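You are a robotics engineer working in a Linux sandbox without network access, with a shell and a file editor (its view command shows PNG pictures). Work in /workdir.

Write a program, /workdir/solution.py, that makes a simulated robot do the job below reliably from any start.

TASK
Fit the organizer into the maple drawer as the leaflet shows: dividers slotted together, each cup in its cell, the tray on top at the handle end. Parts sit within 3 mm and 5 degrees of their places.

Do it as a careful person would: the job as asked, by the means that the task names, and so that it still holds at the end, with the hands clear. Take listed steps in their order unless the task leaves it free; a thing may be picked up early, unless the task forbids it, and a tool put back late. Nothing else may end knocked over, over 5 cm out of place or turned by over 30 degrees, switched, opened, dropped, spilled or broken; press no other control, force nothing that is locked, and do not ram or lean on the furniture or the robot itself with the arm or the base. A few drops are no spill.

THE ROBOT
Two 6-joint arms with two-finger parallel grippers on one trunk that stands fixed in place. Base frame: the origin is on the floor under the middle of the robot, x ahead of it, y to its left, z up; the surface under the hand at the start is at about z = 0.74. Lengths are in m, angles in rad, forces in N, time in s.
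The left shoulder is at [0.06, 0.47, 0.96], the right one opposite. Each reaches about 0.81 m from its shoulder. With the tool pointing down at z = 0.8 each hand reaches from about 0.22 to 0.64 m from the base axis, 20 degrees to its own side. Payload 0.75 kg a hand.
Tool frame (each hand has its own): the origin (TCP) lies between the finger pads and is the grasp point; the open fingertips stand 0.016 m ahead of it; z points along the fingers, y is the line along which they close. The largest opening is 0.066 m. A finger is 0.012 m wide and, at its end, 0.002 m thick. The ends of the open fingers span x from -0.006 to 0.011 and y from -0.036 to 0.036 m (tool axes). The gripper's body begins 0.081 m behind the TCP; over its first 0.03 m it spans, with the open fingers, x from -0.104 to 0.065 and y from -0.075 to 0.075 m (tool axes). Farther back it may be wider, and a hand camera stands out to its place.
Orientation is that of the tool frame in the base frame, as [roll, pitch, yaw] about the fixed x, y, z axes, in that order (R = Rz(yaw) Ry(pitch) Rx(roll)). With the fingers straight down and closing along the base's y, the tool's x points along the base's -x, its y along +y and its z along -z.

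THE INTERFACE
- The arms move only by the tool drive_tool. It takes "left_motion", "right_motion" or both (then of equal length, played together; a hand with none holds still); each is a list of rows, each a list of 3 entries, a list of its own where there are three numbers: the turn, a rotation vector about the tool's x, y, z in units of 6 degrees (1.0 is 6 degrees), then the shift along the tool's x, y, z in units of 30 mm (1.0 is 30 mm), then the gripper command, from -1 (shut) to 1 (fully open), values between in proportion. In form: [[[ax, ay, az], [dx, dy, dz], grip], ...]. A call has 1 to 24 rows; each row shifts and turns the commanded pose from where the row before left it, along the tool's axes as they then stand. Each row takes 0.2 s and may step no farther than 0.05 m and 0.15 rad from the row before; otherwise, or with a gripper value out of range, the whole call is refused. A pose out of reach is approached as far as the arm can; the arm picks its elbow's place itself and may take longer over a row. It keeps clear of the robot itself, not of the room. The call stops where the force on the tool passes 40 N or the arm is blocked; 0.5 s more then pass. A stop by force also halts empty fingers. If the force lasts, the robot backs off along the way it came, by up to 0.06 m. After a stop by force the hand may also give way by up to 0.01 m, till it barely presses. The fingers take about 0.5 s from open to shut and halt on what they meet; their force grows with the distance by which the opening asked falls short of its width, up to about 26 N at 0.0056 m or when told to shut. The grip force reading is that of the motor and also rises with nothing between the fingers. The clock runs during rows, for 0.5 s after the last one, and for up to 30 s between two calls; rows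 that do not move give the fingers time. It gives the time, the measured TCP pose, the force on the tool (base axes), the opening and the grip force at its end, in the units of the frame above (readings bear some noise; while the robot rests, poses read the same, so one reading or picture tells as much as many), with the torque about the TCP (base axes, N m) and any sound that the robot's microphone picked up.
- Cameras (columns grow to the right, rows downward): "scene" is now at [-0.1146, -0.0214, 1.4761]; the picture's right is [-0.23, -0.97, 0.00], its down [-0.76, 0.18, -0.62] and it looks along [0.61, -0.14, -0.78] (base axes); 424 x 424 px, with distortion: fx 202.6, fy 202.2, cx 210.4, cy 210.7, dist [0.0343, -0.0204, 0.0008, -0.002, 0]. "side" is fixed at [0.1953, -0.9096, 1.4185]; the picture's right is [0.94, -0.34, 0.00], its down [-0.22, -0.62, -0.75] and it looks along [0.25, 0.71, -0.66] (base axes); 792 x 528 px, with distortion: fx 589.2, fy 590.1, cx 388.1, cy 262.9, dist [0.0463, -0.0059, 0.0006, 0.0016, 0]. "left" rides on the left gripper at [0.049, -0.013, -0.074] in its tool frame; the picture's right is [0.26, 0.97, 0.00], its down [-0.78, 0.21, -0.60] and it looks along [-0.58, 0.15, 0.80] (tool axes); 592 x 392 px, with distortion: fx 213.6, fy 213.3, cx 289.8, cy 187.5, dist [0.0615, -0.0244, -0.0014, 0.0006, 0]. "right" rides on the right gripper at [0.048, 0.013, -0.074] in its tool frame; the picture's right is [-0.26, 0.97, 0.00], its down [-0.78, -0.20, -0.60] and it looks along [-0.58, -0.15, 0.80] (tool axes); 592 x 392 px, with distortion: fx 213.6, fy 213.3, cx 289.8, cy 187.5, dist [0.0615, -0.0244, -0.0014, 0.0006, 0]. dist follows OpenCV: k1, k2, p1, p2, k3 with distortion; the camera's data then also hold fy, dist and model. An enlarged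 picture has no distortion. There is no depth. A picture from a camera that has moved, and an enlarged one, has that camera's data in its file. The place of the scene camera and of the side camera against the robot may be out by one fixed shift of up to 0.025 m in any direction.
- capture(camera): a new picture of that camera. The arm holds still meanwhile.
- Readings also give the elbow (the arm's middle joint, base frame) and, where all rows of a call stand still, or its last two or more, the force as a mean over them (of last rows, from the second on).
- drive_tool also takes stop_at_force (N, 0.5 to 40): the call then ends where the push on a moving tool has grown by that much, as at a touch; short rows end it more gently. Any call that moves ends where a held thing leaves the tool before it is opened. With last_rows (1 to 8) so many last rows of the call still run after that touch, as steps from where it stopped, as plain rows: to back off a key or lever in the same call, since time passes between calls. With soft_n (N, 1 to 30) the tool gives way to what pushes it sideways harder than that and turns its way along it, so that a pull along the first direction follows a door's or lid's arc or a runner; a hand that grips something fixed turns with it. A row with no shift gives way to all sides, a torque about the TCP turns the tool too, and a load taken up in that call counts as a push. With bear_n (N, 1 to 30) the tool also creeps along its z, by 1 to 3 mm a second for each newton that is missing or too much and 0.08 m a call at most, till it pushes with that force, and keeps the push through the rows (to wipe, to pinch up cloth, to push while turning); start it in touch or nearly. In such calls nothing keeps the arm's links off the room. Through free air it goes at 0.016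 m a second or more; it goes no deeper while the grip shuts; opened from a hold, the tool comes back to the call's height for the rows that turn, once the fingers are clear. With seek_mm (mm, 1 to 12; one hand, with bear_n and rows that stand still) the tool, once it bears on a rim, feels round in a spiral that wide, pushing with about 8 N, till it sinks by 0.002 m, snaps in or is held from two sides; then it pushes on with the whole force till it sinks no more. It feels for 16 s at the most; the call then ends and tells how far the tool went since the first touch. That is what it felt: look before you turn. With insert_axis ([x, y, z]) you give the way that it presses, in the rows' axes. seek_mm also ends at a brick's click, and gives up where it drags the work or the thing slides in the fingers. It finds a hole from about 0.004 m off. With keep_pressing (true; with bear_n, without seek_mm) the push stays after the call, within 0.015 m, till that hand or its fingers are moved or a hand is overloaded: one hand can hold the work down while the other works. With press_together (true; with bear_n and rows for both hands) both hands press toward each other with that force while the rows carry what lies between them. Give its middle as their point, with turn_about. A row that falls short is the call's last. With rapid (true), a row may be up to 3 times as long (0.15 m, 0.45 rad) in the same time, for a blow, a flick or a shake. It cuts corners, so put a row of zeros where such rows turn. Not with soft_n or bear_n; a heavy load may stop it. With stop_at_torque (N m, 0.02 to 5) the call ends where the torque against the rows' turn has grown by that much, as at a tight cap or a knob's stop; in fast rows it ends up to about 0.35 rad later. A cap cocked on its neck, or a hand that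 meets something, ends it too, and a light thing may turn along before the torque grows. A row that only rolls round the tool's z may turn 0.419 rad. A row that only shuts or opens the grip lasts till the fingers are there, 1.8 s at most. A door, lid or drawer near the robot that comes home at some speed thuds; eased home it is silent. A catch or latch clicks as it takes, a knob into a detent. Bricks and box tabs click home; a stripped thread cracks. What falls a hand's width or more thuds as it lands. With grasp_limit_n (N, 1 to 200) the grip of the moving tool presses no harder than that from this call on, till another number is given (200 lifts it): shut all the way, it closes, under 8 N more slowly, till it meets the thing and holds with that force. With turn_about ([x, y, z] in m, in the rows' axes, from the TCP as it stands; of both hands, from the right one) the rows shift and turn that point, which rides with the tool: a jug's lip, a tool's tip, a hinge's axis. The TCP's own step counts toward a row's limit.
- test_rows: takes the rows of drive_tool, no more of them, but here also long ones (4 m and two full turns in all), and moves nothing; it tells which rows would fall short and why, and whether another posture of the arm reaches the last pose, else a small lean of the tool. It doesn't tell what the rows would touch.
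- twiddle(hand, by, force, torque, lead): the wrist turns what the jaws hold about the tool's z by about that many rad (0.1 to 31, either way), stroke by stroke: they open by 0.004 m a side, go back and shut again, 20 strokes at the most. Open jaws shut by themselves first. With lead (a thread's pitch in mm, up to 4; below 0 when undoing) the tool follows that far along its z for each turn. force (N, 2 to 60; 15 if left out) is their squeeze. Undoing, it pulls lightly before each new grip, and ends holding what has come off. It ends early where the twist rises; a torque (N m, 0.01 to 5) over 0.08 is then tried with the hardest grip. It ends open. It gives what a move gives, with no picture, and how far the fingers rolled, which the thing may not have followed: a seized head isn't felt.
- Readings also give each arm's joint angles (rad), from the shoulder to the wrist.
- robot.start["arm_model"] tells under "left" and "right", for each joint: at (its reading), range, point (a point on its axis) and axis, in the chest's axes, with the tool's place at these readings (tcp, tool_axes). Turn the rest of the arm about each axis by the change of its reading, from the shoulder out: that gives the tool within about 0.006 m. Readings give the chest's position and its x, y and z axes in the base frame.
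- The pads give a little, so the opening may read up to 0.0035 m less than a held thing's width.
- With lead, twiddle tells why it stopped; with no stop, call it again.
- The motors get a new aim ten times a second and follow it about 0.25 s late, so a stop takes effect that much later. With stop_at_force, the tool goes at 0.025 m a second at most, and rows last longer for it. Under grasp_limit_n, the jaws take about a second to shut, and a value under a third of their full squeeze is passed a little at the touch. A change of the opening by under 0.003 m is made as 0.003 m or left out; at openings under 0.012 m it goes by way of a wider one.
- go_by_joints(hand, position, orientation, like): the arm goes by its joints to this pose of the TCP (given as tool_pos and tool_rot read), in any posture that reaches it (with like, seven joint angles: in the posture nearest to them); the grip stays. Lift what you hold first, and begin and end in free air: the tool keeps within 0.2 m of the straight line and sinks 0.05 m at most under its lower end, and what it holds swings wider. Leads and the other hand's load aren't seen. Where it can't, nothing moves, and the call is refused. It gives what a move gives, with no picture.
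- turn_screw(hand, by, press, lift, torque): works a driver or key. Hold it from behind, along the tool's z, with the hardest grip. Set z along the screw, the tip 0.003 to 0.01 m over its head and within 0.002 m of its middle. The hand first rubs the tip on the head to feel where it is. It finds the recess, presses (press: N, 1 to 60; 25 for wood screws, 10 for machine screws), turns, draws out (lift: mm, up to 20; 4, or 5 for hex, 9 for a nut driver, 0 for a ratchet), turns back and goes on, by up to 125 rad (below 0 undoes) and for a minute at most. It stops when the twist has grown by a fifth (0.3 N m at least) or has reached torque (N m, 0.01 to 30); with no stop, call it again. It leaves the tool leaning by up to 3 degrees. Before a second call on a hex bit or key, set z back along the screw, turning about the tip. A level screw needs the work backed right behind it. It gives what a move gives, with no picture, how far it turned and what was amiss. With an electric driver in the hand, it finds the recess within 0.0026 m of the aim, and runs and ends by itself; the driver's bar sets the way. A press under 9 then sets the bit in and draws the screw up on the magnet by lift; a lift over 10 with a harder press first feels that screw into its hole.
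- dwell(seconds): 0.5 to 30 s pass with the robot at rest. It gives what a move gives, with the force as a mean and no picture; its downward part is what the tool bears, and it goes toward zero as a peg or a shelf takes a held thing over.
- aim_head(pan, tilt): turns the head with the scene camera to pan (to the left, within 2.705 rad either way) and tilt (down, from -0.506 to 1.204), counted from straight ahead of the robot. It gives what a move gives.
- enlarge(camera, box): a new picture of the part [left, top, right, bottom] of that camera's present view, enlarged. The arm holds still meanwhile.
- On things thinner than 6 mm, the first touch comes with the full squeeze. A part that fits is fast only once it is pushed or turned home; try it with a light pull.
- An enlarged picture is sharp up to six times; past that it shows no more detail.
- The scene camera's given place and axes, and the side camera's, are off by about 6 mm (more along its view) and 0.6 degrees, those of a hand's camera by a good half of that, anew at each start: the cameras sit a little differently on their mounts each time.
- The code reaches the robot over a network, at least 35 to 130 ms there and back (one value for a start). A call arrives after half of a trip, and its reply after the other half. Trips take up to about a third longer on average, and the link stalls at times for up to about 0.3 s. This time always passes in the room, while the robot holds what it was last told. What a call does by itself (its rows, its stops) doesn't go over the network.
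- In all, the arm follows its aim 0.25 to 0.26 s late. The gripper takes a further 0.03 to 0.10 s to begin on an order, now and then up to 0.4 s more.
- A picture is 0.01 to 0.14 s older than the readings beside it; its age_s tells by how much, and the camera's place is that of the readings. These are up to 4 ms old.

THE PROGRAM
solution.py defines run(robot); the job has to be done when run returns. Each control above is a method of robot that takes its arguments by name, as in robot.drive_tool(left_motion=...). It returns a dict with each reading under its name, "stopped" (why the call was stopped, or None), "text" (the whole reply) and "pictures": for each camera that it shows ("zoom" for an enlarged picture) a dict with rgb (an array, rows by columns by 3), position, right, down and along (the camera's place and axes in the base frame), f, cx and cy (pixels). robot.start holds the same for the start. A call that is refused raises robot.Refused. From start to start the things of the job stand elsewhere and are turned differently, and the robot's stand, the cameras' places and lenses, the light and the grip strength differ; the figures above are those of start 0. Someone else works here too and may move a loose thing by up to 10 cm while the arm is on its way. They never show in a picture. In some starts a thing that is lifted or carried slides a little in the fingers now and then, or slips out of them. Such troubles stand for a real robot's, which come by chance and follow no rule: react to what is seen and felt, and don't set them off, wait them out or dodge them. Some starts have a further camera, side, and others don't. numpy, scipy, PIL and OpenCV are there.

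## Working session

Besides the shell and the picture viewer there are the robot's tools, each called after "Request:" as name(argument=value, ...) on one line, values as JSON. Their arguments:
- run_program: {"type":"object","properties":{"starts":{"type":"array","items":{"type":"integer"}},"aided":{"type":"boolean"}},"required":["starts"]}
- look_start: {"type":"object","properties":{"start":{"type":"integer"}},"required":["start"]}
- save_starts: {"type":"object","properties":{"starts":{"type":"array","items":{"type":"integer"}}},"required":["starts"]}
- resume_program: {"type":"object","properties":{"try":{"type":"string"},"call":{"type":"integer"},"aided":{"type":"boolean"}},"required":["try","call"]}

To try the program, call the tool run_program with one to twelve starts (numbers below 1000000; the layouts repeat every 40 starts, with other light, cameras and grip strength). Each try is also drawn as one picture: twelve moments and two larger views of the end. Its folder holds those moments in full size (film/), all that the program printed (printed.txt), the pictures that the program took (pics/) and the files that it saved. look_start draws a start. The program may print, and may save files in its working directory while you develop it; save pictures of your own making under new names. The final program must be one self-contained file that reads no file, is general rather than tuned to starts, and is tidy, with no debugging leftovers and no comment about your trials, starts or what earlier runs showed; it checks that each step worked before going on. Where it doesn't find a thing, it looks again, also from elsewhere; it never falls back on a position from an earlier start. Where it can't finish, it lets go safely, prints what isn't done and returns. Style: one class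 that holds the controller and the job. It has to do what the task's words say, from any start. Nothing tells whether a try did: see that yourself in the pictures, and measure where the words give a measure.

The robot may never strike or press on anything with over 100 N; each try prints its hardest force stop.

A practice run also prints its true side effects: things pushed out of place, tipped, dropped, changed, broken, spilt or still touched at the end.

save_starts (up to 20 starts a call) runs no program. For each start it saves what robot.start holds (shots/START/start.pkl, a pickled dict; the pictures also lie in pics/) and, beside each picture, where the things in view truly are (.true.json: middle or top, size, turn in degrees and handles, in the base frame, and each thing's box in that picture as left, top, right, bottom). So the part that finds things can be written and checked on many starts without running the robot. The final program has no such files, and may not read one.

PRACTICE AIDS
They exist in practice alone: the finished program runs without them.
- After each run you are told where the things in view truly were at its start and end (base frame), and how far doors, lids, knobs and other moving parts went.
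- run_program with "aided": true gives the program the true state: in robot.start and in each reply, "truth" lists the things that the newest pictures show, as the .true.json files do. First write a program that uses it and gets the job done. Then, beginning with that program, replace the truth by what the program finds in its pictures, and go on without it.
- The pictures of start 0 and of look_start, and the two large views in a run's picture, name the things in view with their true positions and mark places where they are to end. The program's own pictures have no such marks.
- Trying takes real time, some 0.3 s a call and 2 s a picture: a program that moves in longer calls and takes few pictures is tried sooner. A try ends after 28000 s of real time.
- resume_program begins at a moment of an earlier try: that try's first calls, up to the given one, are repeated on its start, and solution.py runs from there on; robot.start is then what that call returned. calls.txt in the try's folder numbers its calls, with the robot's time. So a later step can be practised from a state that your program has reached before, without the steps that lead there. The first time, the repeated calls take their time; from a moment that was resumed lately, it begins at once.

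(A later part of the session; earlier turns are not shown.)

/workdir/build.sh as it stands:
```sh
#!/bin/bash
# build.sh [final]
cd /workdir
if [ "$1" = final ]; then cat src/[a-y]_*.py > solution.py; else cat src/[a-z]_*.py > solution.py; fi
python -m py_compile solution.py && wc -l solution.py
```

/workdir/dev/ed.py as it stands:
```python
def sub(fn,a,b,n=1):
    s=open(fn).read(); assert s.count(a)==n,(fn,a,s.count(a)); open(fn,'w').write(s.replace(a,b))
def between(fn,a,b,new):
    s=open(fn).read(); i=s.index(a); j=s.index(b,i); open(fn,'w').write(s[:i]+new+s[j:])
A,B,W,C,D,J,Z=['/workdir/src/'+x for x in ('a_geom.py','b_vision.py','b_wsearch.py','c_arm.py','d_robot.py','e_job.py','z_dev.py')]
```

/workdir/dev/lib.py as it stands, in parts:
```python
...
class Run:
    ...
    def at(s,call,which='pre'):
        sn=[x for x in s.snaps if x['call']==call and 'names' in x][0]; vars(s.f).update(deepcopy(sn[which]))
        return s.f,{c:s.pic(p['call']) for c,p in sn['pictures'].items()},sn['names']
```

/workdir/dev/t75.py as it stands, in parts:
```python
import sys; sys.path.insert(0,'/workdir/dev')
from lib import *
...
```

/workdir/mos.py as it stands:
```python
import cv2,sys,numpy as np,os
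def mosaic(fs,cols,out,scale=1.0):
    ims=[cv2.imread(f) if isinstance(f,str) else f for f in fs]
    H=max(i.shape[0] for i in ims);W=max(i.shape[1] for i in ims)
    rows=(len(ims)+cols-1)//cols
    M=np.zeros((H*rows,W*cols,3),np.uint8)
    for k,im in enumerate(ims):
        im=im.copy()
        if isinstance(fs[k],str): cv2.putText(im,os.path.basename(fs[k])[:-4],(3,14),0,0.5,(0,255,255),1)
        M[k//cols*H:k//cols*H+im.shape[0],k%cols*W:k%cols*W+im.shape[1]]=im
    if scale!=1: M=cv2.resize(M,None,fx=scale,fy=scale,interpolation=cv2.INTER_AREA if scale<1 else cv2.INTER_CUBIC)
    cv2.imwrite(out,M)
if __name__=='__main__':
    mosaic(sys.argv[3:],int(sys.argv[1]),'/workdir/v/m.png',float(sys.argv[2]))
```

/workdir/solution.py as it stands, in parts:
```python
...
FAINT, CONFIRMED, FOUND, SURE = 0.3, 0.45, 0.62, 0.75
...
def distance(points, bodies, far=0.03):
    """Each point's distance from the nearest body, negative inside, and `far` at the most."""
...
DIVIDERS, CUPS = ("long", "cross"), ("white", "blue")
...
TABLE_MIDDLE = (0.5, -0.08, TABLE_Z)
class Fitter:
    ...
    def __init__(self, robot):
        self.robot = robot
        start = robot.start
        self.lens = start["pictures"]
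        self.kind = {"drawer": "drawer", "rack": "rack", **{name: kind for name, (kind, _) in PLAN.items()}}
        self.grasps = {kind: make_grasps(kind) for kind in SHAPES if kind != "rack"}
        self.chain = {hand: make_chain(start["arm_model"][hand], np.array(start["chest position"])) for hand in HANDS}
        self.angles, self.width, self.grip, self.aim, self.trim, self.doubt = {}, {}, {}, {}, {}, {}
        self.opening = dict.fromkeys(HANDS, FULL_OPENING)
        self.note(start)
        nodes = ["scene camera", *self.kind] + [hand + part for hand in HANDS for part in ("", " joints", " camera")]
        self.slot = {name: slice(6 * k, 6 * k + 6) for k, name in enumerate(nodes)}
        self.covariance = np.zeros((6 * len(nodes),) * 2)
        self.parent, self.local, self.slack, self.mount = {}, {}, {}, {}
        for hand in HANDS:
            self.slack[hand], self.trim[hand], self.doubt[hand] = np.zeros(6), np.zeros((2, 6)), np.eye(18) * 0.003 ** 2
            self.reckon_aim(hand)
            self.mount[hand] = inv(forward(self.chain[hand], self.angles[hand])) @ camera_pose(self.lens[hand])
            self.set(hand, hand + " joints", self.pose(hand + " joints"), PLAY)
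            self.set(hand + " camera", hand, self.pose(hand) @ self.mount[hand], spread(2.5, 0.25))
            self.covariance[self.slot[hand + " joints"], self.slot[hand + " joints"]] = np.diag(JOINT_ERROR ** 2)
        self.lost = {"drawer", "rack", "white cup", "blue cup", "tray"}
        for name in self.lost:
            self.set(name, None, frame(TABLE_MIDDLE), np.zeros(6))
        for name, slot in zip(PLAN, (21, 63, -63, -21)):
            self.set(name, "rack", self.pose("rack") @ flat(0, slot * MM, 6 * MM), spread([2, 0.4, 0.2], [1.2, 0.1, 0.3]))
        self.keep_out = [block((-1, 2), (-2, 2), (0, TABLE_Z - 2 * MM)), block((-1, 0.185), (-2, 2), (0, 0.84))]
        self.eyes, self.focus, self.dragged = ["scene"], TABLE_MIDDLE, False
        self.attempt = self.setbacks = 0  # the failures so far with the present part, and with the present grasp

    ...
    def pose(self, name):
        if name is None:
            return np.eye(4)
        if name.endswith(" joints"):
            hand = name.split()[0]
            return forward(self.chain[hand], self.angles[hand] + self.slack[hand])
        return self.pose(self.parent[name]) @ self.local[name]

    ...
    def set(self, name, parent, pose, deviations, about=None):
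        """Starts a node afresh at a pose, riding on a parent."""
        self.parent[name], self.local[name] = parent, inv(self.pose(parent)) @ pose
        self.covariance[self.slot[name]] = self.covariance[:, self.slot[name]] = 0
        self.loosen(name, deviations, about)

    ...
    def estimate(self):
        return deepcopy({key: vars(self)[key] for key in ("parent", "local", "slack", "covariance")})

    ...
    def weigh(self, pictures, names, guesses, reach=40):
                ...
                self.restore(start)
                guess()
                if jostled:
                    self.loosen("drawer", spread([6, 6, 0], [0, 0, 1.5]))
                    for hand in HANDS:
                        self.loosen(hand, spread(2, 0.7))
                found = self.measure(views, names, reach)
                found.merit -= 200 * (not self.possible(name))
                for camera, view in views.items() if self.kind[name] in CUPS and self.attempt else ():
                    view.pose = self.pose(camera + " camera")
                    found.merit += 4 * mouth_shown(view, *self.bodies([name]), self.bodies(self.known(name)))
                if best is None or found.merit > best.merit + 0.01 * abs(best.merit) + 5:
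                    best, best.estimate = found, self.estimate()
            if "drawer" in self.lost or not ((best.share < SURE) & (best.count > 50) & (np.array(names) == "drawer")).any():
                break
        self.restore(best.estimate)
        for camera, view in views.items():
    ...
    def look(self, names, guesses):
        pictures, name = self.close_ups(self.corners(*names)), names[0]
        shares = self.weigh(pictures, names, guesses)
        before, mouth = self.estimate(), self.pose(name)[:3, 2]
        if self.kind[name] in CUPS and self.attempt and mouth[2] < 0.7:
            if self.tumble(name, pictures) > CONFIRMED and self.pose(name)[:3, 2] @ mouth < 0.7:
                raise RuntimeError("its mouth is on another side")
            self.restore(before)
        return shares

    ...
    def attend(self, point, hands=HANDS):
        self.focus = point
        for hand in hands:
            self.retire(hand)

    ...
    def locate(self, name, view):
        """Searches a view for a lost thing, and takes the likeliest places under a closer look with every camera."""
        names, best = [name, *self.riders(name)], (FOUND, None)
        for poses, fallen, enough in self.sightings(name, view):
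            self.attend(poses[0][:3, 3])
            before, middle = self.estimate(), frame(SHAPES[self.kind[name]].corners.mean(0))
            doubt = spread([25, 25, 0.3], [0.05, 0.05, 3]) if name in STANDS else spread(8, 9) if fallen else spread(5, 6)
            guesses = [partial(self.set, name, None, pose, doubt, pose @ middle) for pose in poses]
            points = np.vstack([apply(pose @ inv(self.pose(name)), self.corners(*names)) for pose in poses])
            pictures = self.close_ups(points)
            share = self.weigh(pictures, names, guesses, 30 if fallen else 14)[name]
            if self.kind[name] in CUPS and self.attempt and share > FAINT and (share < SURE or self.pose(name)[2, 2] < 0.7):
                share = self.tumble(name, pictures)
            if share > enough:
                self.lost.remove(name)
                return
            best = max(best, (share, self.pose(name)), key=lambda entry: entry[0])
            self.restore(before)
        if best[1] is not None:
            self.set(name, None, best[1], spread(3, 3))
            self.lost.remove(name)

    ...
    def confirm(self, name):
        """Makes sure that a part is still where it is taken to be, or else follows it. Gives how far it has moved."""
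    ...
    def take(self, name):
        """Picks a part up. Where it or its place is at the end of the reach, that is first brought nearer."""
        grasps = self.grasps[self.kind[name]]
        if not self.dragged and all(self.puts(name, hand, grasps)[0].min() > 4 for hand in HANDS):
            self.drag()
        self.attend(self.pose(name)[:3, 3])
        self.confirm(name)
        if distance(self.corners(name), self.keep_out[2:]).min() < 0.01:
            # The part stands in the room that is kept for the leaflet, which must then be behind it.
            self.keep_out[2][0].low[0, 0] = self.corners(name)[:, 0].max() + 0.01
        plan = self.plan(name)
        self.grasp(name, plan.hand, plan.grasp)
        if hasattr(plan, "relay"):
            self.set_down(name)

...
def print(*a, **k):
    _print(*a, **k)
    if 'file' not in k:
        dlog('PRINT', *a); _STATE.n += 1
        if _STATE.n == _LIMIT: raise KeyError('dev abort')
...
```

```bash
cd /workdir; cat > /tmp/e3.py <<'EOF'
import sys; sys.path.insert(0,'/workdir/dev')
from ed import *
sub(D,'''views.items() if self.kind[name] in CUPS and self.attempt else ():''','''views.items() if self.kind[name] in CUPS and name in self.lost | self.tipped else ():''')
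sub(D,'''        before, mouth = self.estimate(), self.pose(name)[:3, 2]
        if self.kind[name] in CUPS and self.attempt and mouth[2] < 0.7:
''','''        if name in self.tipped and len(names) == 1:
            before, mouth = self.estimate(), self.pose(name)[:3, 2]
''')
sub(D,'''        self.eyes, self.focus, self.dragged = ["scene"], TABLE_MIDDLE, False
''','''        self.eyes, self.focus, self.dragged, self.tipped = ["scene"], TABLE_MIDDLE, False, set()
''')
sub(J,'''            if self.kind[name] in CUPS and self.attempt and share > FAINT and (share < SURE or self.pose(name)[2, 2] < 0.7):
''','''            doubtful = share < SURE or self.pose(name)[2, 2] < 0.7
            if self.kind[name] in CUPS and (fallen or self.attempt) and share > FAINT and doubtful:
''')
sub(J,'''        self.attend(self.pose(name)[:3, 3])
        self.confirm(name)
        if distance(''','''        if self.kind[name] in CUPS and self.pose(name)[2, 2] < 0.7:
            self.tipped.add(name)
        self.attend(self.pose(name)[:3, 3])
        self.confirm(name)
        if distance(''')
EOF
python /tmp/e3.py
cat > dev/t77.py <<'EOF'
import sys; sys.path.insert(0,'/workdir/dev')
from lib import *
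R=Run(sys.argv[1])
for call in map(int,sys.argv[2:]):
    f,pics,names=R.at(call,'pre' ); n=names[0]; f.tipped={n}; f.close_ups=lambda pts:pics; z=f.pose(n)[:3,2]
    try: r=f.confirm(n); out='kept'
    except RuntimeError as e: out=str(e)
    print(sys.argv[1],call,f.parent[n],z,f.pose(n)[:3,2],out,flush=True)
EOF
(python dev/t77.py 035_start17 110 114 118 124 > /tmp/o1.txt 2>&1 &  python dev/t77.py 035_start17 129 134 180 241 > /tmp/o2.txt 2>&1 & python dev/t77.py 035_start7 185 206 148 > /tmp/o3.txt 2>&1 &  python dev/t77.py 035_start24 147 166 > /tmp/o4.txt 2>&1 & wait); cat /tmp/o[1-4].txt; ./build.sh final; python -m pyflakes solution.py 2>&1 | head; awk 'length>130' solution.py | wc -l; sed -n 1,200p solution.py
```

```text
035_start17 110 None [ 0.673  0.736 -0.073] [ 0.672  0.737 -0.073] kept
035_start17 114 None [ 0.672  0.737 -0.073] [ 0.68   0.732 -0.038] kept
035_start17 118 None [ 0.68   0.732 -0.038] [ 0.678  0.734 -0.042] kept
035_start17 124 None [ 0.678  0.734 -0.042] [-0.691 -0.722  0.039] its mouth is on another side
035_start17 129 right [ 0.675  0.737 -0.04 ] [-0.679 -0.733  0.037] its mouth is on another side
035_start17 134 right [ 0.4   -0.57  -0.718] [-0.403  0.57   0.716] its mouth is on another side
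035_start17 180 right [-0.642 -0.753  0.145] [ 0.682  0.697 -0.221] its mouth is on another side
035_start17 241 right [0.03  0.047 0.998] [ 0.026 -0.015 -1.   ] its mouth is on another side
035_start7 185 None [-0.001  0.002  1.   ] [-0.001  0.002  1.   ] kept
035_start7 206 left [-0.015  0.002  1.   ] [ 0.014 -0.     1.   ] kept
035_start7 148 right [-0.229  0.973  0.04 ] [-0.223  0.974  0.036] kept
035_start24 147 None [-0.439 -0.887  0.145] [-0.439 -0.887  0.146] kept
035_start24 166 right [-0.449 -0.88   0.152] [-0.469 -0.87   0.152] kept
1790 solution.py
python3.13: No module named pyflakes
0
"""Fit the organizer into the maple drawer: dividers, cups, then the tray.

The parts are known by their drawings. Their edges are matched in the pictures,
and one Kalman filter keeps their poses together with the errors of the cameras
and of the arms' joints. Every step is planned on that estimate and then checked.
"""
from collections import Counter
from contextlib import suppress
from copy import deepcopy
from functools import cache, partial
from itertools import product
from types import SimpleNamespace as Record

import cv2
import numpy as np
from scipy.spatial import cKDTree
from scipy.spatial.transform import Rotation

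MM = 1e-3
DEG = np.pi / 180
UP = np.array([0.0, 0.0, 1.0])
HANDS = ("left", "right")
PARTNER = dict(zip(HANDS, HANDS[::-1]))
TABLE_Z = 0.74
WORK_AREA = np.array([(0.22, 0.82), (-0.76, 0.58)])


# ---------------------------------------------------------------- rigid motions

def rot(vector):
    return Rotation.from_rotvec(vector).as_matrix()


def rotvec(matrix):
    return Rotation.from_matrix(matrix).as_rotvec()


def frame(position=(0, 0, 0), axes=np.eye(3)):
    pose = np.eye(4)
    pose[:3, :3], pose[:3, 3] = axes, position
    return pose


def flat(x, y, z, yaw=0.0):
    return frame((x, y, z), rot(UP * yaw))


def inv(pose):
    return frame(-pose[:3, :3].T @ pose[:3, 3], pose[:3, :3].T)


def apply(pose, points):
    """Points carried by a pose, or by each of a stack of poses."""
    shift = pose[:3, 3] if pose.ndim == 2 else pose[..., None, :3, 3]
    return np.asarray(points) @ np.swapaxes(pose[..., :3, :3], -1, -2) + shift


def nudge(pose, twist):
    """The pose shifted, and turned about its own origin, in base axes."""
    return frame(pose[:3, 3] + twist[:3], rot(twist[3:]) @ pose[:3, :3])


def offset(start, end):
    """The twist that nudges one pose onto another."""
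    return np.r_[end[:3, 3] - start[:3, 3], rotvec(end[:3, :3] @ start[:3, :3].T)]


def lifted(pose, height):
    return frame(UP * height) @ pose


def levelled(pose):
    return flat(*pose[:3, 3], np.arctan2(pose[1, 0], pose[0, 0]))


def adjoint(pose):
    """Carries a twist from the pose's own frame to the base frame."""
    axes = pose[:3, :3]
    return np.block([[axes, np.cross(pose[:3, 3], axes.T).T], [np.zeros((3, 3)), axes]])


def spread(shift, turn):
    """Six standard deviations from millimetres and degrees."""
    return np.r_[np.ones(3) * shift * MM, np.ones(3) * turn * DEG]


def eased(count):
    """Shares of a way, one for each of so many rows, with a soft start and end."""
    share = np.arange(1, count + 1) / count
    return share - 0.7 * np.sin(2 * np.pi * share) / (2 * np.pi)


def curve(controls, shares):
    """Points on the cubic Bezier curve with these four control points."""
    power = np.arange(4)
    return ([1, 3, 3, 1] * shares[:, None] ** power * (1 - shares[:, None]) ** power[::-1]) @ controls


# ---------------------------------------------------------------- the parts' drawings (mm)

TABLE, MAPLE, WALNUT, WHITE, BLUE = range(5)
# Brightness, yellowness and blueness of each material's side and top, against the table's.
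LOOKS = np.array([
    [[0.0, 0.0, 0.0], [0.0, 0.0, 0.0]],
    [[-0.15, 0.09, -0.19], [0.45, 0.08, 0.0]],
    [[-1.0, -0.02, 0.05], [-0.2, -0.04, 0.09]],
    [[0.15, 0.02, 0.33], [0.7, 0.03, 0.23]],
    [[-0.6, 0.0, 1.37], [-0.05, 0.01, 1.02]]])
LOOK_SPREAD = np.array([0.45, 0.07, 0.3])
# The bounds within which a material's look lies.
TINTS = {
    MAPLE: ([-0.8, 0.04, -0.5], [1.5, 0.25, 0.15]),
    WALNUT: ([-2.5, -0.2, -0.3], [-0.15, -0.02, 0.35]),
    WHITE: ([-0.35, -0.04, 0.12], [1.5, 0.08, 0.6]),
    BLUE: ([-2.0, -0.08, 0.55], [0.6, 0.09, 3.0])}


def solid(boxes, filleted=False):
    """A shape made of boxes (x, y and z spans, material, radii of the x, y and z edges). Filleted hollows show no edge."""
    spans = np.array([box[:3] for box in boxes], float) * MM
    low, high = spans.min(2), spans.max(2)
    edges = []
    for lo, hi, box in zip(low, high, boxes):
        for a, one, two in product(range(3), (-1, 1), (-1, 1)):
            along, b, c = np.roll(np.eye(3), -a, 0)
            b, c = b * one, c * two
            corner = np.where(b + c > 0, hi, lo) * (1 - along)
            points = corner + np.arange(lo[a] + 1.5 * MM, hi[a] - 1.4 * MM, MM)[:, None] * along
            probes = points[:, None, None] + 0.2 * MM * np.array([b + c, b - c, c - b, -b - c])[:, None]
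            filled = ((probes > low) & (probes < high)).all(3).any(2).sum(1)
            trim = max(box[4][:a] + box[4][a + 1:]) * MM
            straight = (points[:, a] > low[:, a].min() + trim) & (points[:, a] < high[:, a].max() - trim)
            keep = straight & np.isin(filled, 1 if filleted else (1, 3))
            rest = np.tile(np.r_[along, b, c, len(edges)], (len(points), 1))
            edges.append(np.c_[points, rest, (filled == 1) * box[4][a] * MM][keep])
    edges = np.vstack(edges)
    return Record(low=low, high=high, material=np.array([box[3] for box in boxes]), boxes=boxes,
                  points=edges[:, :3], along=edges[:, 3:6], faces=edges[:, 6:12].reshape(-1, 2, 3),
                  edge=edges[:, 12].astype(int), taper=np.zeros((len(edges), 3)), radius=edges[:, 13],
                  corners=np.array(list(product(*zip(low.min(0), high.max(0))))))


def slotted(half, slots):
    """The spans that slots of 7 mm leave of a length."""
    ends = [-half] + [slot + side for slot in slots for side in (-3.5, 3.5)] + [half]
    return list(zip(ends[::2], ends[1::2]))


def tub(a, b, height, wall, floor, draft, material, radii):
    """An open box whose sides stand in by `draft` at the foot."""
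    boxes = [((wall - a, a - wall), (wall - b, b - wall), (0, floor))]
    for s in (-1, 1):
        boxes += [((-a, a), (s * b, s * (b - wall)), (0, height)),
                  ((s * a, s * (a - wall)), (wall - b, b - wall), (0, height))]
    shape = solid([(*box, material, radii) for box in boxes], filleted=draft > 0)
    shape.taper = draft * (1 - shape.points[:, 2:] / (height * MM)) / [a, b, np.inf]
    return shape


def drawer_shape():
    boxes = [((-154, 154), (-104, 104), (0, 8))]
    for s in (-1, 1):
        boxes += [((-162, 162), (104 * s, 112 * s), (0, 71.5)), ((154 * s, 162 * s), (-104, 104), (0, 71.5))]
        boxes += [(x, (99.8 * s, 104 * s), (8, 48)) for x in slotted(154, CROSS_SLOTS)]
        boxes += [((149.8 * s, 154 * s), y, (8, 48)) for y in slotted(99.8, LONG_SLOTS)]
    front = [((-180.5, -162), (-125, 125), (0, 100), WHITE, (2.2, 2.2, 2.2)),
             ((-217, -205), (-60, 60), (45.5, 57.5), WHITE, (6, 6, 6))]
    return solid([(*box, MAPLE, EASED) for box in boxes] + front)


def divider_shape(half, slots, whole, notched):
    boxes = [((-half, half), (-3, 3), whole)] + [(x, (-3, 3), notched) for x in slotted(half, slots)]
    return solid([(*box, WALNUT, EASED) for box in boxes])


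def rack_shape():
    boxes = [((-150, 150), (-85, 85), (0, 6))]
    boxes += [((64 * s, 76 * s), y, (6, 20)) for s in (-1, 1) for y in slotted(85, RACK_SLOTS)]
    return solid([(*box, MAPLE, EASED) for box in boxes])


EASED = (0.6, 0.6, 0.6)
LONG_SLOTS, CROSS_SLOTS, RACK_SLOTS = (-35, 35), (20, 85), (-63, -21, 21, 63)
SHAPES = {
    "drawer": drawer_shape(),
    "rack": rack_shape(),
    "long": divider_shape(153.5, CROSS_SLOTS, (0, 20), (20, 40)),
    "cross": divider_shape(103.5, LONG_SLOTS, (20, 40), (0, 20)),
    "white": tub(28, 28, 60, 3, 2.5, 2, WHITE, (1, 1, 6)),
    "blue": tub(28, 28, 60, 3, 2.5, 2, BLUE, (1, 1, 6)),
    "tray": tub(28, 103, 22, 4, 4.5, 0, WALNUT, (1.3, 1.3, 2))}


# ---------------------------------------------------------------- pictures

# The shares of its edges that pictures must show: to keep a thing that is hard to see, to measure it,
# to take it as found, and to search no further.
FAINT, CONFIRMED, FOUND, SURE = 0.3, 0.45, 0.62, 0.75
SUNK = 3 * MM
```

```bash
cd /workdir; cp solution.py final_v3.py; cp -r src src_old15; grep -c "dlog\|pickle\|open(" solution.py; md5sum solution.py
```

```text
0
128d8c3c97781e46e3215c2332145f57  solution.py
```

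Request:
run_program(starts=[268,269,270,271,272,273,274,275,276,277,278,279])

```text
start 268: the program ran to its end; ended at 892 s after 630 calls; force stops 0; side effects: none; picture: runs/036_start268/film.png
truly, at the start (base frame, m): maple drawer case middle [0.449, -0.174, 0.79], turned -90.0 degrees; long divider middle [0.469, 0.215, 0.766], turned -14.0 degrees; cross divider middle [0.448, 0.134, 0.766], turned -14.0 degrees; long divider middle [0.459, 0.174, 0.766], turned -14.0 degrees; cross divider middle [0.438, 0.093, 0.766], turned -14.0 degrees; blue organizer cup middle [0.566, -0.482, 0.776], turned -179.0 degrees; white organizer cup middle [0.428, -0.427, 0.776], turned 149.0 degrees; sliding top tray middle [0.537, -0.555, 0.757], turned -96.0 degrees; divider board middle [0.454, 0.154, 0.75], turned -104.0 degrees
truly, at the end (base frame, m): maple drawer case middle [0.449, -0.174, 0.79], turned -90.0 degrees; long divider middle [0.484, -0.201, 0.768], turned -90.0 degrees; cross divider middle [0.45, -0.221, 0.768], turned 0.0 degrees; long divider middle [0.414, -0.201, 0.768], turned -90.0 degrees; cross divider middle [0.449, -0.287, 0.768], turned 0.0 degrees; blue organizer cup middle [0.38, -0.253, 0.778], turned 90.0 degrees; white organizer cup middle [0.518, -0.255, 0.778], turned -180.0 degrees; sliding top tray middle [0.45, -0.101, 0.799], turned 90.0 degrees; divider board middle [0.454, 0.153, 0.75], turned -104.0 degrees; cup board middle [0.541, -0.508, 0.743], turned -96.0 degrees
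Every part is in its place.

start 269: the program ran to its end; ended at 913 s after 644 calls; force stops 0; side effects: none; picture: runs/036_start269/film.png
truly, at the start (base frame, m): maple drawer case middle [0.436, -0.168, 0.79], turned -104.0 degrees; long divider middle [0.444, 0.255, 0.766], turned 10.0 degrees; cross divider middle [0.459, 0.172, 0.766], turned 10.0 degrees; long divider middle [0.451, 0.213, 0.766], turned 10.0 degrees; cross divider middle [0.466, 0.131, 0.766], turned 10.0 degrees; blue organizer cup middle [0.584, -0.444, 0.776], turned -36.0 degrees; white organizer cup middle [0.362, -0.446, 0.776], turned -177.0 degrees; sliding top tray middle [0.496, -0.596, 0.755], turned -95.0 degrees; divider board middle [0.455, 0.193, 0.75], turned -80.0 degrees; cup board middle [0.445, -0.495, 0.743], turned -90.0 degrees
truly, at the end (base frame, m): maple drawer case middle [0.437, -0.167, 0.79], turned -104.0 degrees; long divider middle [0.464, -0.202, 0.768], turned -104.0 degrees; cross divider middle [0.426, -0.213, 0.768], turned 166.0 degrees; long divider middle [0.397, -0.185, 0.768], turned -104.0 degrees; cross divider middle [0.41, -0.276, 0.768], turned 166.0 degrees; blue organizer cup middle [0.351, -0.228, 0.778], turned 76.0 degrees; white organizer cup middle [0.485, -0.262, 0.778], turned -104.0 degrees; sliding top tray middle [0.455, -0.097, 0.799], turned 76.0 degrees; cup board middle [0.445, -0.495, 0.743], turned -90.0 degrees; divider board middle [0.455, 0.19, 0.75], turned -80.0 degrees
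Every part is in its place.

start 270: the program ran to its end; ended at 898 s after 649 calls; force stops 0; side effects: none; picture: runs/036_start270/film.png
truly, at the start (base frame, m): maple drawer case middle [0.474, -0.065, 0.79], turned -95.0 degrees; long divider middle [0.439, 0.348, 0.766], turned 9.0 degrees; cross divider middle [0.452, 0.265, 0.766], turned 9.0 degrees; long divider middle [0.446, 0.307, 0.766], turned 9.0 degrees; cross divider middle [0.458, 0.224, 0.766], turned 9.0 degrees; blue organizer cup middle [0.582, -0.334, 0.775], turned -120.0 degrees; white organizer cup middle [0.401, -0.352, 0.776], turned 148.0 degrees; sliding top tray middle [0.43, -0.486, 0.756], turned -101.0 degrees; divider board middle [0.449, 0.286, 0.75], turned -81.0 degrees; cup board middle [0.416, -0.389, 0.743], turned -95.0 degrees
truly, at the end (base frame, m): maple drawer case middle [0.474, -0.065, 0.79], turned -95.0 degrees; long divider middle [0.507, -0.095, 0.768], turned -95.0 degrees; cross divider middle [0.471, -0.112, 0.768], turned 175.0 degrees; long divider middle [0.437, -0.089, 0.768], turned -95.0 degrees; cross divider middle [0.465, -0.177, 0.768], turned 175.0 degrees; blue organizer cup middle [0.397, -0.139, 0.778], turned -95.0 degrees; white organizer cup middle [0.536, -0.151, 0.778], turned -95.0 degrees; sliding top tray middle [0.482, 0.008, 0.799], turned 85.0 degrees; cup board middle [0.416, -0.389, 0.743], turned -95.0 degrees; divider board middle [0.449, 0.287, 0.75], turned -82.0 degrees
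Every part is in its place.

start 271: the program ran to its end; ended at 745 s after 540 calls; force stops 0; side effects: none; picture: runs/036_start271/film.png
truly, at the start (base frame, m): maple drawer case middle [0.495, -0.038, 0.79], turned 177.0 degrees; long divider middle [0.464, 0.386, 0.766], turned 19.0 degrees; cross divider middle [0.491, 0.307, 0.766], turned 19.0 degrees; long divider middle [0.478, 0.346, 0.766], turned 19.0 degrees; cross divider middle [0.505, 0.267, 0.766], turned 19.0 degrees; blue organizer cup middle [0.658, -0.336, 0.776], turned -173.0 degrees; white organizer cup middle [0.446, -0.285, 0.776], turned 3.0 degrees; sliding top tray middle [0.514, -0.395, 0.757], turned -104.0 degrees; divider board middle [0.485, 0.327, 0.75], turned -71.0 degrees; cup board middle [0.525, -0.349, 0.743], turned -104.0 degrees
truly, at the end (base frame, m): maple drawer case middle [0.495, -0.037, 0.79], turned 176.0 degrees; long divider middle [0.466, -0.071, 0.768], turned 176.0 degrees; cross divider middle [0.448, -0.034, 0.768], turned -94.0 degrees; long divider middle [0.47, -0.001, 0.768], turned 176.0 degrees; cross divider middle [0.383, -0.03, 0.768], turned 86.0 degrees; blue organizer cup middle [0.42, 0.037, 0.778], turned -93.0 degrees; white organizer cup middle [0.413, -0.102, 0.778], turned -4.0 degrees; sliding top tray middle [0.568, -0.042, 0.799], turned -4.0 degrees; divider board middle [0.484, 0.328, 0.75], turned -71.0 degrees; cup board middle [0.525, -0.349, 0.743], turned -104.0 degrees
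Every part is in its place.

start 272: the program ran to its end; ended at 937 s after 624 calls; force stops 0; side effects: none; picture: runs/036_start272/film.png
truly, at the start (base frame, m): maple drawer case middle [0.54, -0.075, 0.79], turned -92.0 degrees; long divider middle [0.54, 0.35, 0.766], turned 6.0 degrees; cross divider middle [0.548, 0.266, 0.766], turned 6.0 degrees; long divider middle [0.544, 0.308, 0.766], turned 6.0 degrees; cross divider middle [0.552, 0.224, 0.766], turned 6.0 degrees; blue organizer cup middle [0.703, -0.362, 0.776], turned 174.0 degrees; white organizer cup middle [0.473, -0.354, 0.776], turned -127.0 degrees; sliding top tray middle [0.594, -0.476, 0.757], turned -98.0 degrees; divider board middle [0.546, 0.287, 0.75], turned -84.0 degrees; cup board middle [0.6, -0.429, 0.743], turned -98.0 degrees
truly, at the end (base frame, m): maple drawer case middle [0.54, -0.074, 0.79], turned -92.0 degrees; long divider middle [0.574, -0.103, 0.768], turned -92.0 degrees; cross divider middle [0.538, -0.122, 0.768], turned 178.0 degrees; long divider middle [0.504, -0.101, 0.768], turned -92.0 degrees; cross divider middle [0.536, -0.187, 0.768], turned 178.0 degrees; blue organizer cup middle [0.468, -0.152, 0.778], turned 178.0 degrees; white organizer cup middle [0.606, -0.157, 0.778], turned -2.0 degrees; sliding top tray middle [0.541, -0.003, 0.799], turned -92.0 degrees; divider board middle [0.545, 0.287, 0.75], turned -85.0 degrees; cup board middle [0.6, -0.429, 0.743], turned -98.0 degrees
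Every part is in its place.

start 273: the program ran to its end; ended at 1060 s after 721 calls; force stops 0; side effects: none; picture: runs/036_start273/film.png
truly, at the start (base frame, m): maple drawer case middle [0.577, -0.061, 0.79], turned -82.0 degrees; long divider middle [0.564, 0.346, 0.766], turned 9.0 degrees; cross divider middle [0.578, 0.263, 0.766], turned 9.0 degrees; long divider middle [0.571, 0.305, 0.766], turned 9.0 degrees; cross divider middle [0.584, 0.222, 0.766], turned 9.0 degrees; blue organizer cup middle [0.69, -0.407, 0.776], turned -99.0 degrees; white organizer cup middle [0.531, -0.363, 0.776], turned 100.0 degrees; sliding top tray middle [0.522, -0.48, 0.757], turned -105.0 degrees; divider board middle [0.574, 0.284, 0.75], turned -81.0 degrees
truly, at the end (base frame, m): maple drawer case middle [0.559, -0.069, 0.79], turned -82.0 degrees; long divider middle [0.597, -0.091, 0.768], turned -82.0 degrees; cross divider middle [0.566, -0.115, 0.768], turned -172.0 degrees; long divider middle [0.528, -0.101, 0.768], turned -82.0 degrees; cross divider middle [0.575, -0.18, 0.768], turned -172.0 degrees; blue organizer cup middle [0.502, -0.157, 0.778], turned -82.0 degrees; white organizer cup middle [0.638, -0.138, 0.778], turned -172.0 degrees; sliding top tray middle [0.548, 0.003, 0.799], turned -82.0 degrees; cup board middle [0.534, -0.435, 0.743], turned -105.0 degrees; divider board middle [0.575, 0.282, 0.75], turned -81.0 degrees
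first cross divider: it slipped out of the fingers
Every part is in its place.

start 274: the program ran to its end; ended at 940 s after 632 calls; force stops 0; side effects: none; picture: runs/036_start274/film.png
truly, at the start (base frame, m): maple drawer case middle [0.499, -0.038, 0.79], turned -179.0 degrees; long divider middle [0.509, 0.435, 0.766], turned 11.0 degrees; cross divider middle [0.525, 0.352, 0.766], turned 11.0 degrees; long divider middle [0.517, 0.393, 0.766], turned 11.0 degrees; cross divider middle [0.533, 0.311, 0.766], turned 11.0 degrees; blue organizer cup middle [0.595, -0.261, 0.776], turned -131.0 degrees; white organizer cup middle [0.438, -0.228, 0.776], turned 175.0 degrees; sliding top tray middle [0.531, -0.391, 0.757], turned -133.0 degrees; divider board middle [0.521, 0.373, 0.75], turned -79.0 degrees; cup board middle [0.53, -0.313, 0.743], turned -102.0 degrees
truly, at the end (base frame, m): maple drawer case middle [0.5, -0.038, 0.79], turned -179.0 degrees; long divider middle [0.473, -0.073, 0.768], turned -179.0 degrees; cross divider middle [0.453, -0.038, 0.768], turned -89.0 degrees; long divider middle [0.472, -0.003, 0.768], turned -179.0 degrees; cross divider middle [0.388, -0.039, 0.768], turned -89.0 degrees; blue organizer cup middle [0.42, 0.031, 0.778], turned -88.0 degrees; white organizer cup middle [0.422, -0.107, 0.778], turned 91.0 degrees; sliding top tray middle [0.572, -0.037, 0.799], turned -179.0 degrees; divider board middle [0.521, 0.373, 0.75], turned -79.0 degrees; cup board middle [0.53, -0.313, 0.743], turned -102.0 degrees
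Every part is in its place.

start 275: the program ran to its end; ended at 859 s after 575 calls; force stops 0; side effects: none; picture: runs/036_start275/film.png
truly, at the start (base frame, m): maple drawer case middle [0.411, -0.07, 0.79], turned -98.0 degrees; long divider middle [0.462, 0.344, 0.766], turned -15.0 degrees; cross divider middle [0.44, 0.263, 0.766], turned -15.0 degrees; long divider middle [0.451, 0.303, 0.766], turned -15.0 degrees; cross divider middle [0.429, 0.222, 0.766], turned -15.0 degrees; blue organizer cup middle [0.561, -0.376, 0.776], turned 9.0 degrees; white organizer cup middle [0.428, -0.32, 0.776], turned 176.0 degrees; sliding top tray middle [0.509, -0.477, 0.757], turned -117.0 degrees; divider board middle [0.445, 0.283, 0.75], turned -105.0 degrees; cup board middle [0.512, -0.408, 0.743], turned -98.0 degrees
truly, at the end (base frame, m): maple drawer case middle [0.412, -0.07, 0.79], turned -98.0 degrees; long divider middle [0.443, -0.102, 0.768], turned -98.0 degrees; cross divider middle [0.405, -0.117, 0.768], turned -8.0 degrees; long divider middle [0.373, -0.092, 0.768], turned -98.0 degrees; cross divider middle [0.396, -0.181, 0.768], turned -8.0 degrees; blue organizer cup middle [0.332, -0.139, 0.778], turned 82.0 degrees; white organizer cup middle [0.469, -0.158, 0.778], turned 82.0 degrees; sliding top tray middle [0.421, 0.002, 0.799], turned 82.0 degrees; divider board middle [0.444, 0.281, 0.75], turned -105.0 degrees; cup board middle [0.512, -0.408, 0.743], turned -98.0 degrees
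Every part is in its place.

start 276: the program ran to its end; ended at 926 s after 632 calls; force stops 0; side effects: none; picture: runs/036_start276/film.png
truly, at the start (base frame, m): maple drawer case middle [0.519, 0.0, 0.79], turned -83.0 degrees; long divider middle [0.543, 0.38, 0.766], turned 1.0 degrees; cross divider middle [0.545, 0.296, 0.766], turned 1.0 degrees; long divider middle [0.544, 0.338, 0.766], turned 1.0 degrees; cross divider middle [0.546, 0.254, 0.766], turned 1.0 degrees; blue organizer cup middle [0.562, -0.252, 0.775], turned -114.0 degrees; white organizer cup middle [0.42, -0.27, 0.776], turned -144.0 degrees; sliding top tray middle [0.534, -0.439, 0.756], turned 65.0 degrees; divider board middle [0.544, 0.317, 0.75], turned -89.0 degrees
truly, at the end (base frame, m): maple drawer case middle [0.519, 0.001, 0.79], turned -83.0 degrees; long divider middle [0.557, -0.023, 0.768], turned -83.0 degrees; cross divider middle [0.524, -0.047, 0.768], turned -173.0 degrees; long divider middle [0.487, -0.031, 0.768], turned -83.0 degrees; cross divider middle [0.532, -0.112, 0.768], turned -173.0 degrees; blue organizer cup middle [0.459, -0.088, 0.778], turned 7.0 degrees; white organizer cup middle [0.597, -0.072, 0.778], turned 97.0 degrees; sliding top tray middle [0.509, 0.072, 0.799], turned 97.0 degrees; divider board middle [0.544, 0.315, 0.75], turned -89.0 degrees; cup board middle [0.545, -0.345, 0.743], turned -90.0 degrees
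Every part is in its place.

start 277: the program ran to its end; ended at 839 s after 568 calls; force stops 0; side effects: none; picture: runs/036_start277/film.png
truly, at the start (base frame, m): maple drawer case middle [0.452, -0.149, 0.79], turned -177.0 degrees; long divider middle [0.508, 0.318, 0.766], turned 2.0 degrees; cross divider middle [0.511, 0.234, 0.766], turned 2.0 degrees; long divider middle [0.509, 0.276, 0.766], turned 2.0 degrees; cross divider middle [0.512, 0.192, 0.766], turned 2.0 degrees; blue organizer cup middle [0.569, -0.355, 0.776], turned -98.0 degrees; white organizer cup middle [0.357, -0.421, 0.776], turned 78.0 degrees; sliding top tray middle [0.512, -0.477, 0.757], turned -117.0 degrees; divider board middle [0.51, 0.255, 0.75], turned -88.0 degrees; cup board middle [0.421, -0.399, 0.743], turned -88.0 degrees
truly, at the end (base frame, m): maple drawer case middle [0.451, -0.146, 0.79], turned -178.0 degrees; long divider middle [0.425, -0.182, 0.768], turned -178.0 degrees; cross divider middle [0.403, -0.147, 0.768], turned -88.0 degrees; long divider middle [0.423, -0.111, 0.768], turned -178.0 degrees; cross divider middle [0.339, -0.15, 0.768], turned -88.0 degrees; blue organizer cup middle [0.369, -0.08, 0.778], turned -87.0 degrees; white organizer cup middle [0.375, -0.218, 0.778], turned -88.0 degrees; sliding top tray middle [0.524, -0.142, 0.799], turned -178.0 degrees; cup board middle [0.421, -0.399, 0.743], turned -88.0 degrees; divider board middle [0.51, 0.255, 0.75], turned -88.0 degrees
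Every part is in its place.

start 278: the program ran to its end; ended at 1105 s after 740 calls; force stops 0; side effects: none; picture: runs/036_start278/film.png
truly, at the start (base frame, m): maple drawer case middle [0.585, -0.049, 0.79], turned -94.0 degrees; long divider middle [0.576, 0.339, 0.766], turned 1.0 degrees; cross divider middle [0.577, 0.255, 0.766], turned 1.0 degrees; long divider middle [0.577, 0.297, 0.766], turned 1.0 degrees; cross divider middle [0.578, 0.213, 0.766], turned 1.0 degrees; blue organizer cup middle [0.639, -0.332, 0.775], turned 59.0 degrees; white organizer cup middle [0.527, -0.352, 0.775], turned 99.0 degrees; sliding top tray middle [0.623, -0.473, 0.757], turned -88.0 degrees
truly, at the end (base frame, m): maple drawer case middle [0.585, -0.049, 0.79], turned -94.0 degrees; long divider middle [0.618, -0.078, 0.768], turned -93.0 degrees; cross divider middle [0.583, -0.096, 0.768], turned 176.0 degrees; long divider middle [0.548, -0.074, 0.768], turned -93.0 degrees; cross divider middle [0.578, -0.161, 0.768], turned 176.0 degrees; blue organizer cup middle [0.511, -0.122, 0.778], turned -3.0 degrees; white organizer cup middle [0.649, -0.132, 0.778], turned -4.0 degrees; sliding top tray middle [0.59, 0.023, 0.799], turned 86.0 degrees; divider board middle [0.577, 0.276, 0.75], turned -89.0 degrees; cup board middle [0.573, -0.439, 0.743], turned -81.0 degrees
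Every part is in its place.

start 279: the program ran to its end; ended at 914 s after 608 calls; force stops 0; side effects: none; picture: runs/036_start279/film.png
truly, at the start (base frame, m): maple drawer case middle [0.477, -0.064, 0.79], turned -89.0 degrees; long divider middle [0.42, 0.351, 0.766], turned 24.0 degrees; cross divider middle [0.454, 0.274, 0.766], turned 24.0 degrees; long divider middle [0.437, 0.312, 0.766], turned 24.0 degrees; cross divider middle [0.471, 0.235, 0.766], turned 24.0 degrees; blue organizer cup middle [0.594, -0.37, 0.776], turned 8.0 degrees; white organizer cup middle [0.403, -0.313, 0.776], turned 3.0 degrees; sliding top tray middle [0.466, -0.445, 0.757], turned -93.0 degrees; divider board middle [0.446, 0.293, 0.75], turned -66.0 degrees
truly, at the end (base frame, m): maple drawer case middle [0.477, -0.064, 0.79], turned -89.0 degrees; long divider middle [0.513, -0.09, 0.768], turned -89.0 degrees; cross divider middle [0.478, -0.111, 0.768], turned 1.0 degrees; long divider middle [0.443, -0.092, 0.768], turned -89.0 degrees; cross divider middle [0.48, -0.176, 0.768], turned 2.0 degrees; blue organizer cup middle [0.41, -0.147, 0.778], turned -88.0 degrees; white organizer cup middle [0.547, -0.144, 0.778], turned -178.0 degrees; sliding top tray middle [0.474, 0.008, 0.799], turned 92.0 degrees; divider board middle [0.446, 0.293, 0.75], turned -66.0 degrees; cup board middle [0.469, -0.398, 0.743], turned -93.0 degrees
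Every part is in its place.
```

```bash
cd /workdir; cat dev/end.py; python dev/end.py <<'EOF'
268|449 -174 -90|484 -201 768 -90|450 -221 768 0|414 -201 768 -90|449 -287 768 0|380 -253 778 90|518 -255 778 -180|450 -101 799 90
269|437 -167 -104|464 -202 768 -104|426 -213 768 166|397 -185 768 -104|410 -276 768 166|351 -228 778 76|485 -262 778 -104|455 -97 799 76
270|474 -65 -95|507 -95 768 -95|471 -112 768 175|437 -89 768 -95|465 -177 768 175|397 -139 778 -95|536 -151 778 -95|482 8 799 85
271|495 -37 176|466 -71 768 176|448 -34 768 -94|470 -1 768 176|383 -30 768 86|420 37 778 -93|413 -102 778 -4|568 -42 799 -4
272|540 -74 -92|574 -103 768 -92|538 -122 768 178|504 -101 768 -92|536 -187 768 178|468 -152 778 178|606 -157 778 -2|541 -3 799 -92
273|559 -69 -82|597 -91 768 -82|566 -115 768 -172|528 -101 768 -82|575 -180 768 -172|502 -157 778 -82|638 -138 778 -172|548 3 799 -82
274|500 -38 -179|473 -73 768 -179|453 -38 768 -89|472 -3 768 -179|388 -39 768 -89|420 31 778 -88|422 -107 778 91|572 -37 799 -179
275|412 -70 -98|443 -102 768 -98|405 -117 768 -8|373 -92 768 -98|396 -181 768 -8|332 -139 778 82|469 -158 778 82|421 2 799 82
276|519 1 -83|557 -23 768 -83|524 -47 768 -173|487 -31 768 -83|532 -112 768 -173|459 -88 778 7|597 -72 778 97|509 72 799 97
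277|451 -146 -178|425 -182 768 -178|403 -147 768 -88|423 -111 768 -178|339 -150 768 -88|369 -80 778 -87|375 -218 778 -88|524 -142 799 -178
278|585 -49 -94|618 -78 768 -93|583 -96 768 176|548 -74 768 -93|578 -161 768 176|511 -122 778 -3|649 -132 778 -4|590 23 799 86
279|477 -64 -89|513 -90 768 -89|478 -111 768 1|443 -92 768 -89|480 -176 768 2|410 -147 778 -88|547 -144 778 -178|474 8 799 92
EOF
ls runs/036_start273 runs/036_start273/film; for s in $(seq 268 279); do echo $s $(grep -ci "thud\|stopped" runs/036_start$s/calls.txt); done; sed -n 200,240p solution.py
```

```text
# end.py < lines: start | drawer x y yaw | long x y z yaw ... in the order L C L C blue white tray
import sys, numpy as np
W={'L':[(27.5,35,768,0,360),(27.5,-35,768,0,360)],'C':[(47.5,0,768,90,180),(112.5,0,768,90,180)],'B':[(80,-69,778,0,90)],'W':[(80,69,778,0,90)],'T':[(-72.5,0,799,0,180)]}
for line in sys.stdin:
    if not line.strip(): continue
    p=[q.split() for q in line.split('|')]; s=p[0][0]; d=np.array(p[1],float); parts=[(k,np.array(v,float)) for k,v in zip('LCLCBWT',p[2:])]
    def errs(c,yaw):
        a=np.radians(yaw); R=np.array([[np.cos(a),np.sin(a)],[-np.sin(a),np.cos(a)]]); out=[]
        for k,v in parts:
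            l=R@(v[:2]-c); w=min(W[k],key=lambda w:np.hypot(*(l-w[:2])))
            out.append((k,l-w[:2],v[2]-w[2],(v[3]-yaw-w[3]+w[4]/2)%w[4]-w[4]/2))
        return out
    G=[(d[:2]+[x,y],d[2]+t) for x in np.linspace(-.5,.5,5) for y in np.linspace(-.5,.5,5) for t in np.linspace(-.5,.5,11)]
    best=min(G,key=lambda g:sum((e[1]**2).sum() for e in errs(*g)[:4]))
    E=errs(*best); ok=all(np.hypot(np.hypot(*e[1]),e[2])<3 and abs(e[3])<5 for e in E)
    print(s,'OK  ' if ok else 'FAIL',' '.join(f'{k}:{np.hypot(np.hypot(*e),z):.1f}/{t:.0f}' for k,e,z,t in E))
268 OK   L:0.4/0 C:0.8/0 L:0.4/0 C:0.8/0 B:0.8/0 W:1.3/0 T:0.8/0
269 OK   L:0.6/0 C:0.3/0 L:0.4/0 C:0.1/0 B:0.3/0 W:0.9/0 T:0.6/0
270 OK   L:0.1/-0 C:0.5/-0 L:0.4/-0 C:0.2/-0 B:2.1/-0 W:0.9/-0 T:1.5/-0
271 OK   L:0.4/-0 C:0.4/-0 L:0.4/-0 C:0.3/-0 B:0.5/1 W:2.0/-0 T:0.2/-0
272 OK   L:0.2/-0 C:0.2/-0 L:0.2/-0 C:0.1/-0 B:0.2/-0 W:0.3/-0 T:1.5/-0
273 OK   L:0.5/-0 C:0.6/-0 L:0.3/-0 C:0.2/-0 B:0.6/-0 W:0.6/-0 T:0.4/-0
274 OK   L:0.3/0 C:0.3/0 L:0.3/0 C:0.2/0 B:0.9/1 W:1.0/0 T:0.9/0
275 OK   L:0.5/0 C:0.2/0 L:0.2/0 C:0.2/0 B:0.3/0 W:0.7/0 T:1.0/0
276 OK   L:0.4/0 C:0.4/0 L:0.2/0 C:0.8/0 B:1.2/0 W:1.1/0 T:1.5/0
277 OK   L:0.5/-0 C:0.8/-0 L:0.7/-0 C:0.4/-0 B:0.6/1 W:1.3/-0 T:0.9/-0
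278 OK   L:0.3/0 C:0.9/-0 L:0.4/0 C:0.2/-0 B:2.2/0 W:0.6/-0 T:1.0/-0
279 OK   L:0.2/-0 C:0.4/-0 L:0.2/-0 C:0.0/1 B:1.9/1 W:2.5/1 T:1.8/1
runs/036_start273:
calls.txt
film
film.png
pics
printed.txt
solution.py

runs/036_start273/film:
00_0s.png
01_40s.png
02_66s.png
03_123s.png
04_190s.png
05_266s.png
06_336s.png
07_473s.png
08_660s.png
09_858s.png
10_954s.png
11_1060s.png
268 0
269 0
270 0
271 0
272 0
273 0
274 0
275 0
276 0
277 0
278 0
279 0


def camera_pose(picture):
    return frame(picture["position"], rot(rotvec(np.array([picture["right"], picture["down"], picture["along"]], float).T)))


def make_view(picture):
    """A picture without distortion, with its gradients and its colours in log terms."""
    rgb, f = np.ascontiguousarray(picture["rgb"]), picture["f"]
    free = np.ones(rgb.shape[:2], np.uint8)
    if "dist" in picture:
        lens, ideal = (np.array([[f, 0, picture["cx"]], [0, fy, picture["cy"]], [0, 0, 1]]) for fy in (picture["fy"], f))
        maps = cv2.initUndistortRectifyMap(lens, np.array(picture["dist"], float), None, ideal, rgb.shape[1::-1], cv2.CV_32FC1)
        rgb = cv2.remap(rgb, *maps, cv2.INTER_CUBIC, borderMode=cv2.BORDER_REPLICATE)
        free = cv2.erode(cv2.remap(free, *maps, cv2.INTER_NEAREST), np.ones((3, 3)))
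    smooth = cv2.GaussianBlur(rgb.astype(np.float32), (0, 0), 0.8)
    red, green, blue = np.log(smooth + 8).transpose(2, 0, 1)
    bright = (red + green + blue) / 3
    # Shade warms every colour; the terms in `bright` take that out.
    look = np.dstack([bright, green - (red + blue) / 2 + 0.06 * bright, blue - red - 0.45 * bright])
    return Record(rgb=rgb, f=f, centre=np.array([picture["cx"], picture["cy"]]), free=free, pose=camera_pose(picture),
                  gx=cv2.Sobel(smooth, -1, 1, 0) / 8, gy=cv2.Sobel(smooth, -1, 0, 1) / 8, look=look)


def stitch(tiles):
    """Enlarged pictures of one camera, joined into one."""
    f = np.mean([tile["f"] for tile in tiles])
    centres = np.array([[tile["cx"], tile["cy"]] for tile in tiles])
    centre = centres.max(0)
    size = (centre - centres.min(0) + tiles[0]["rgb"].shape[1::-1]).astype(int)
    rgb = np.zeros((size[1], size[0], 3), np.uint8)
    for tile, own in zip(tiles, centres):
        scale = f / tile["f"]
        cv2.warpAffine(np.ascontiguousarray(tile["rgb"]), np.c_[np.eye(2) * scale, centre - scale * own],
                       tuple(size.tolist()), rgb, cv2.INTER_LINEAR, cv2.BORDER_TRANSPARENT)
    return dict(tiles[0], rgb=rgb, f=f, cx=centre[0], cy=centre[1])


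def project(view, points):
    """The pixels and depths of points."""
    local = apply(inv(view.pose), points)
```

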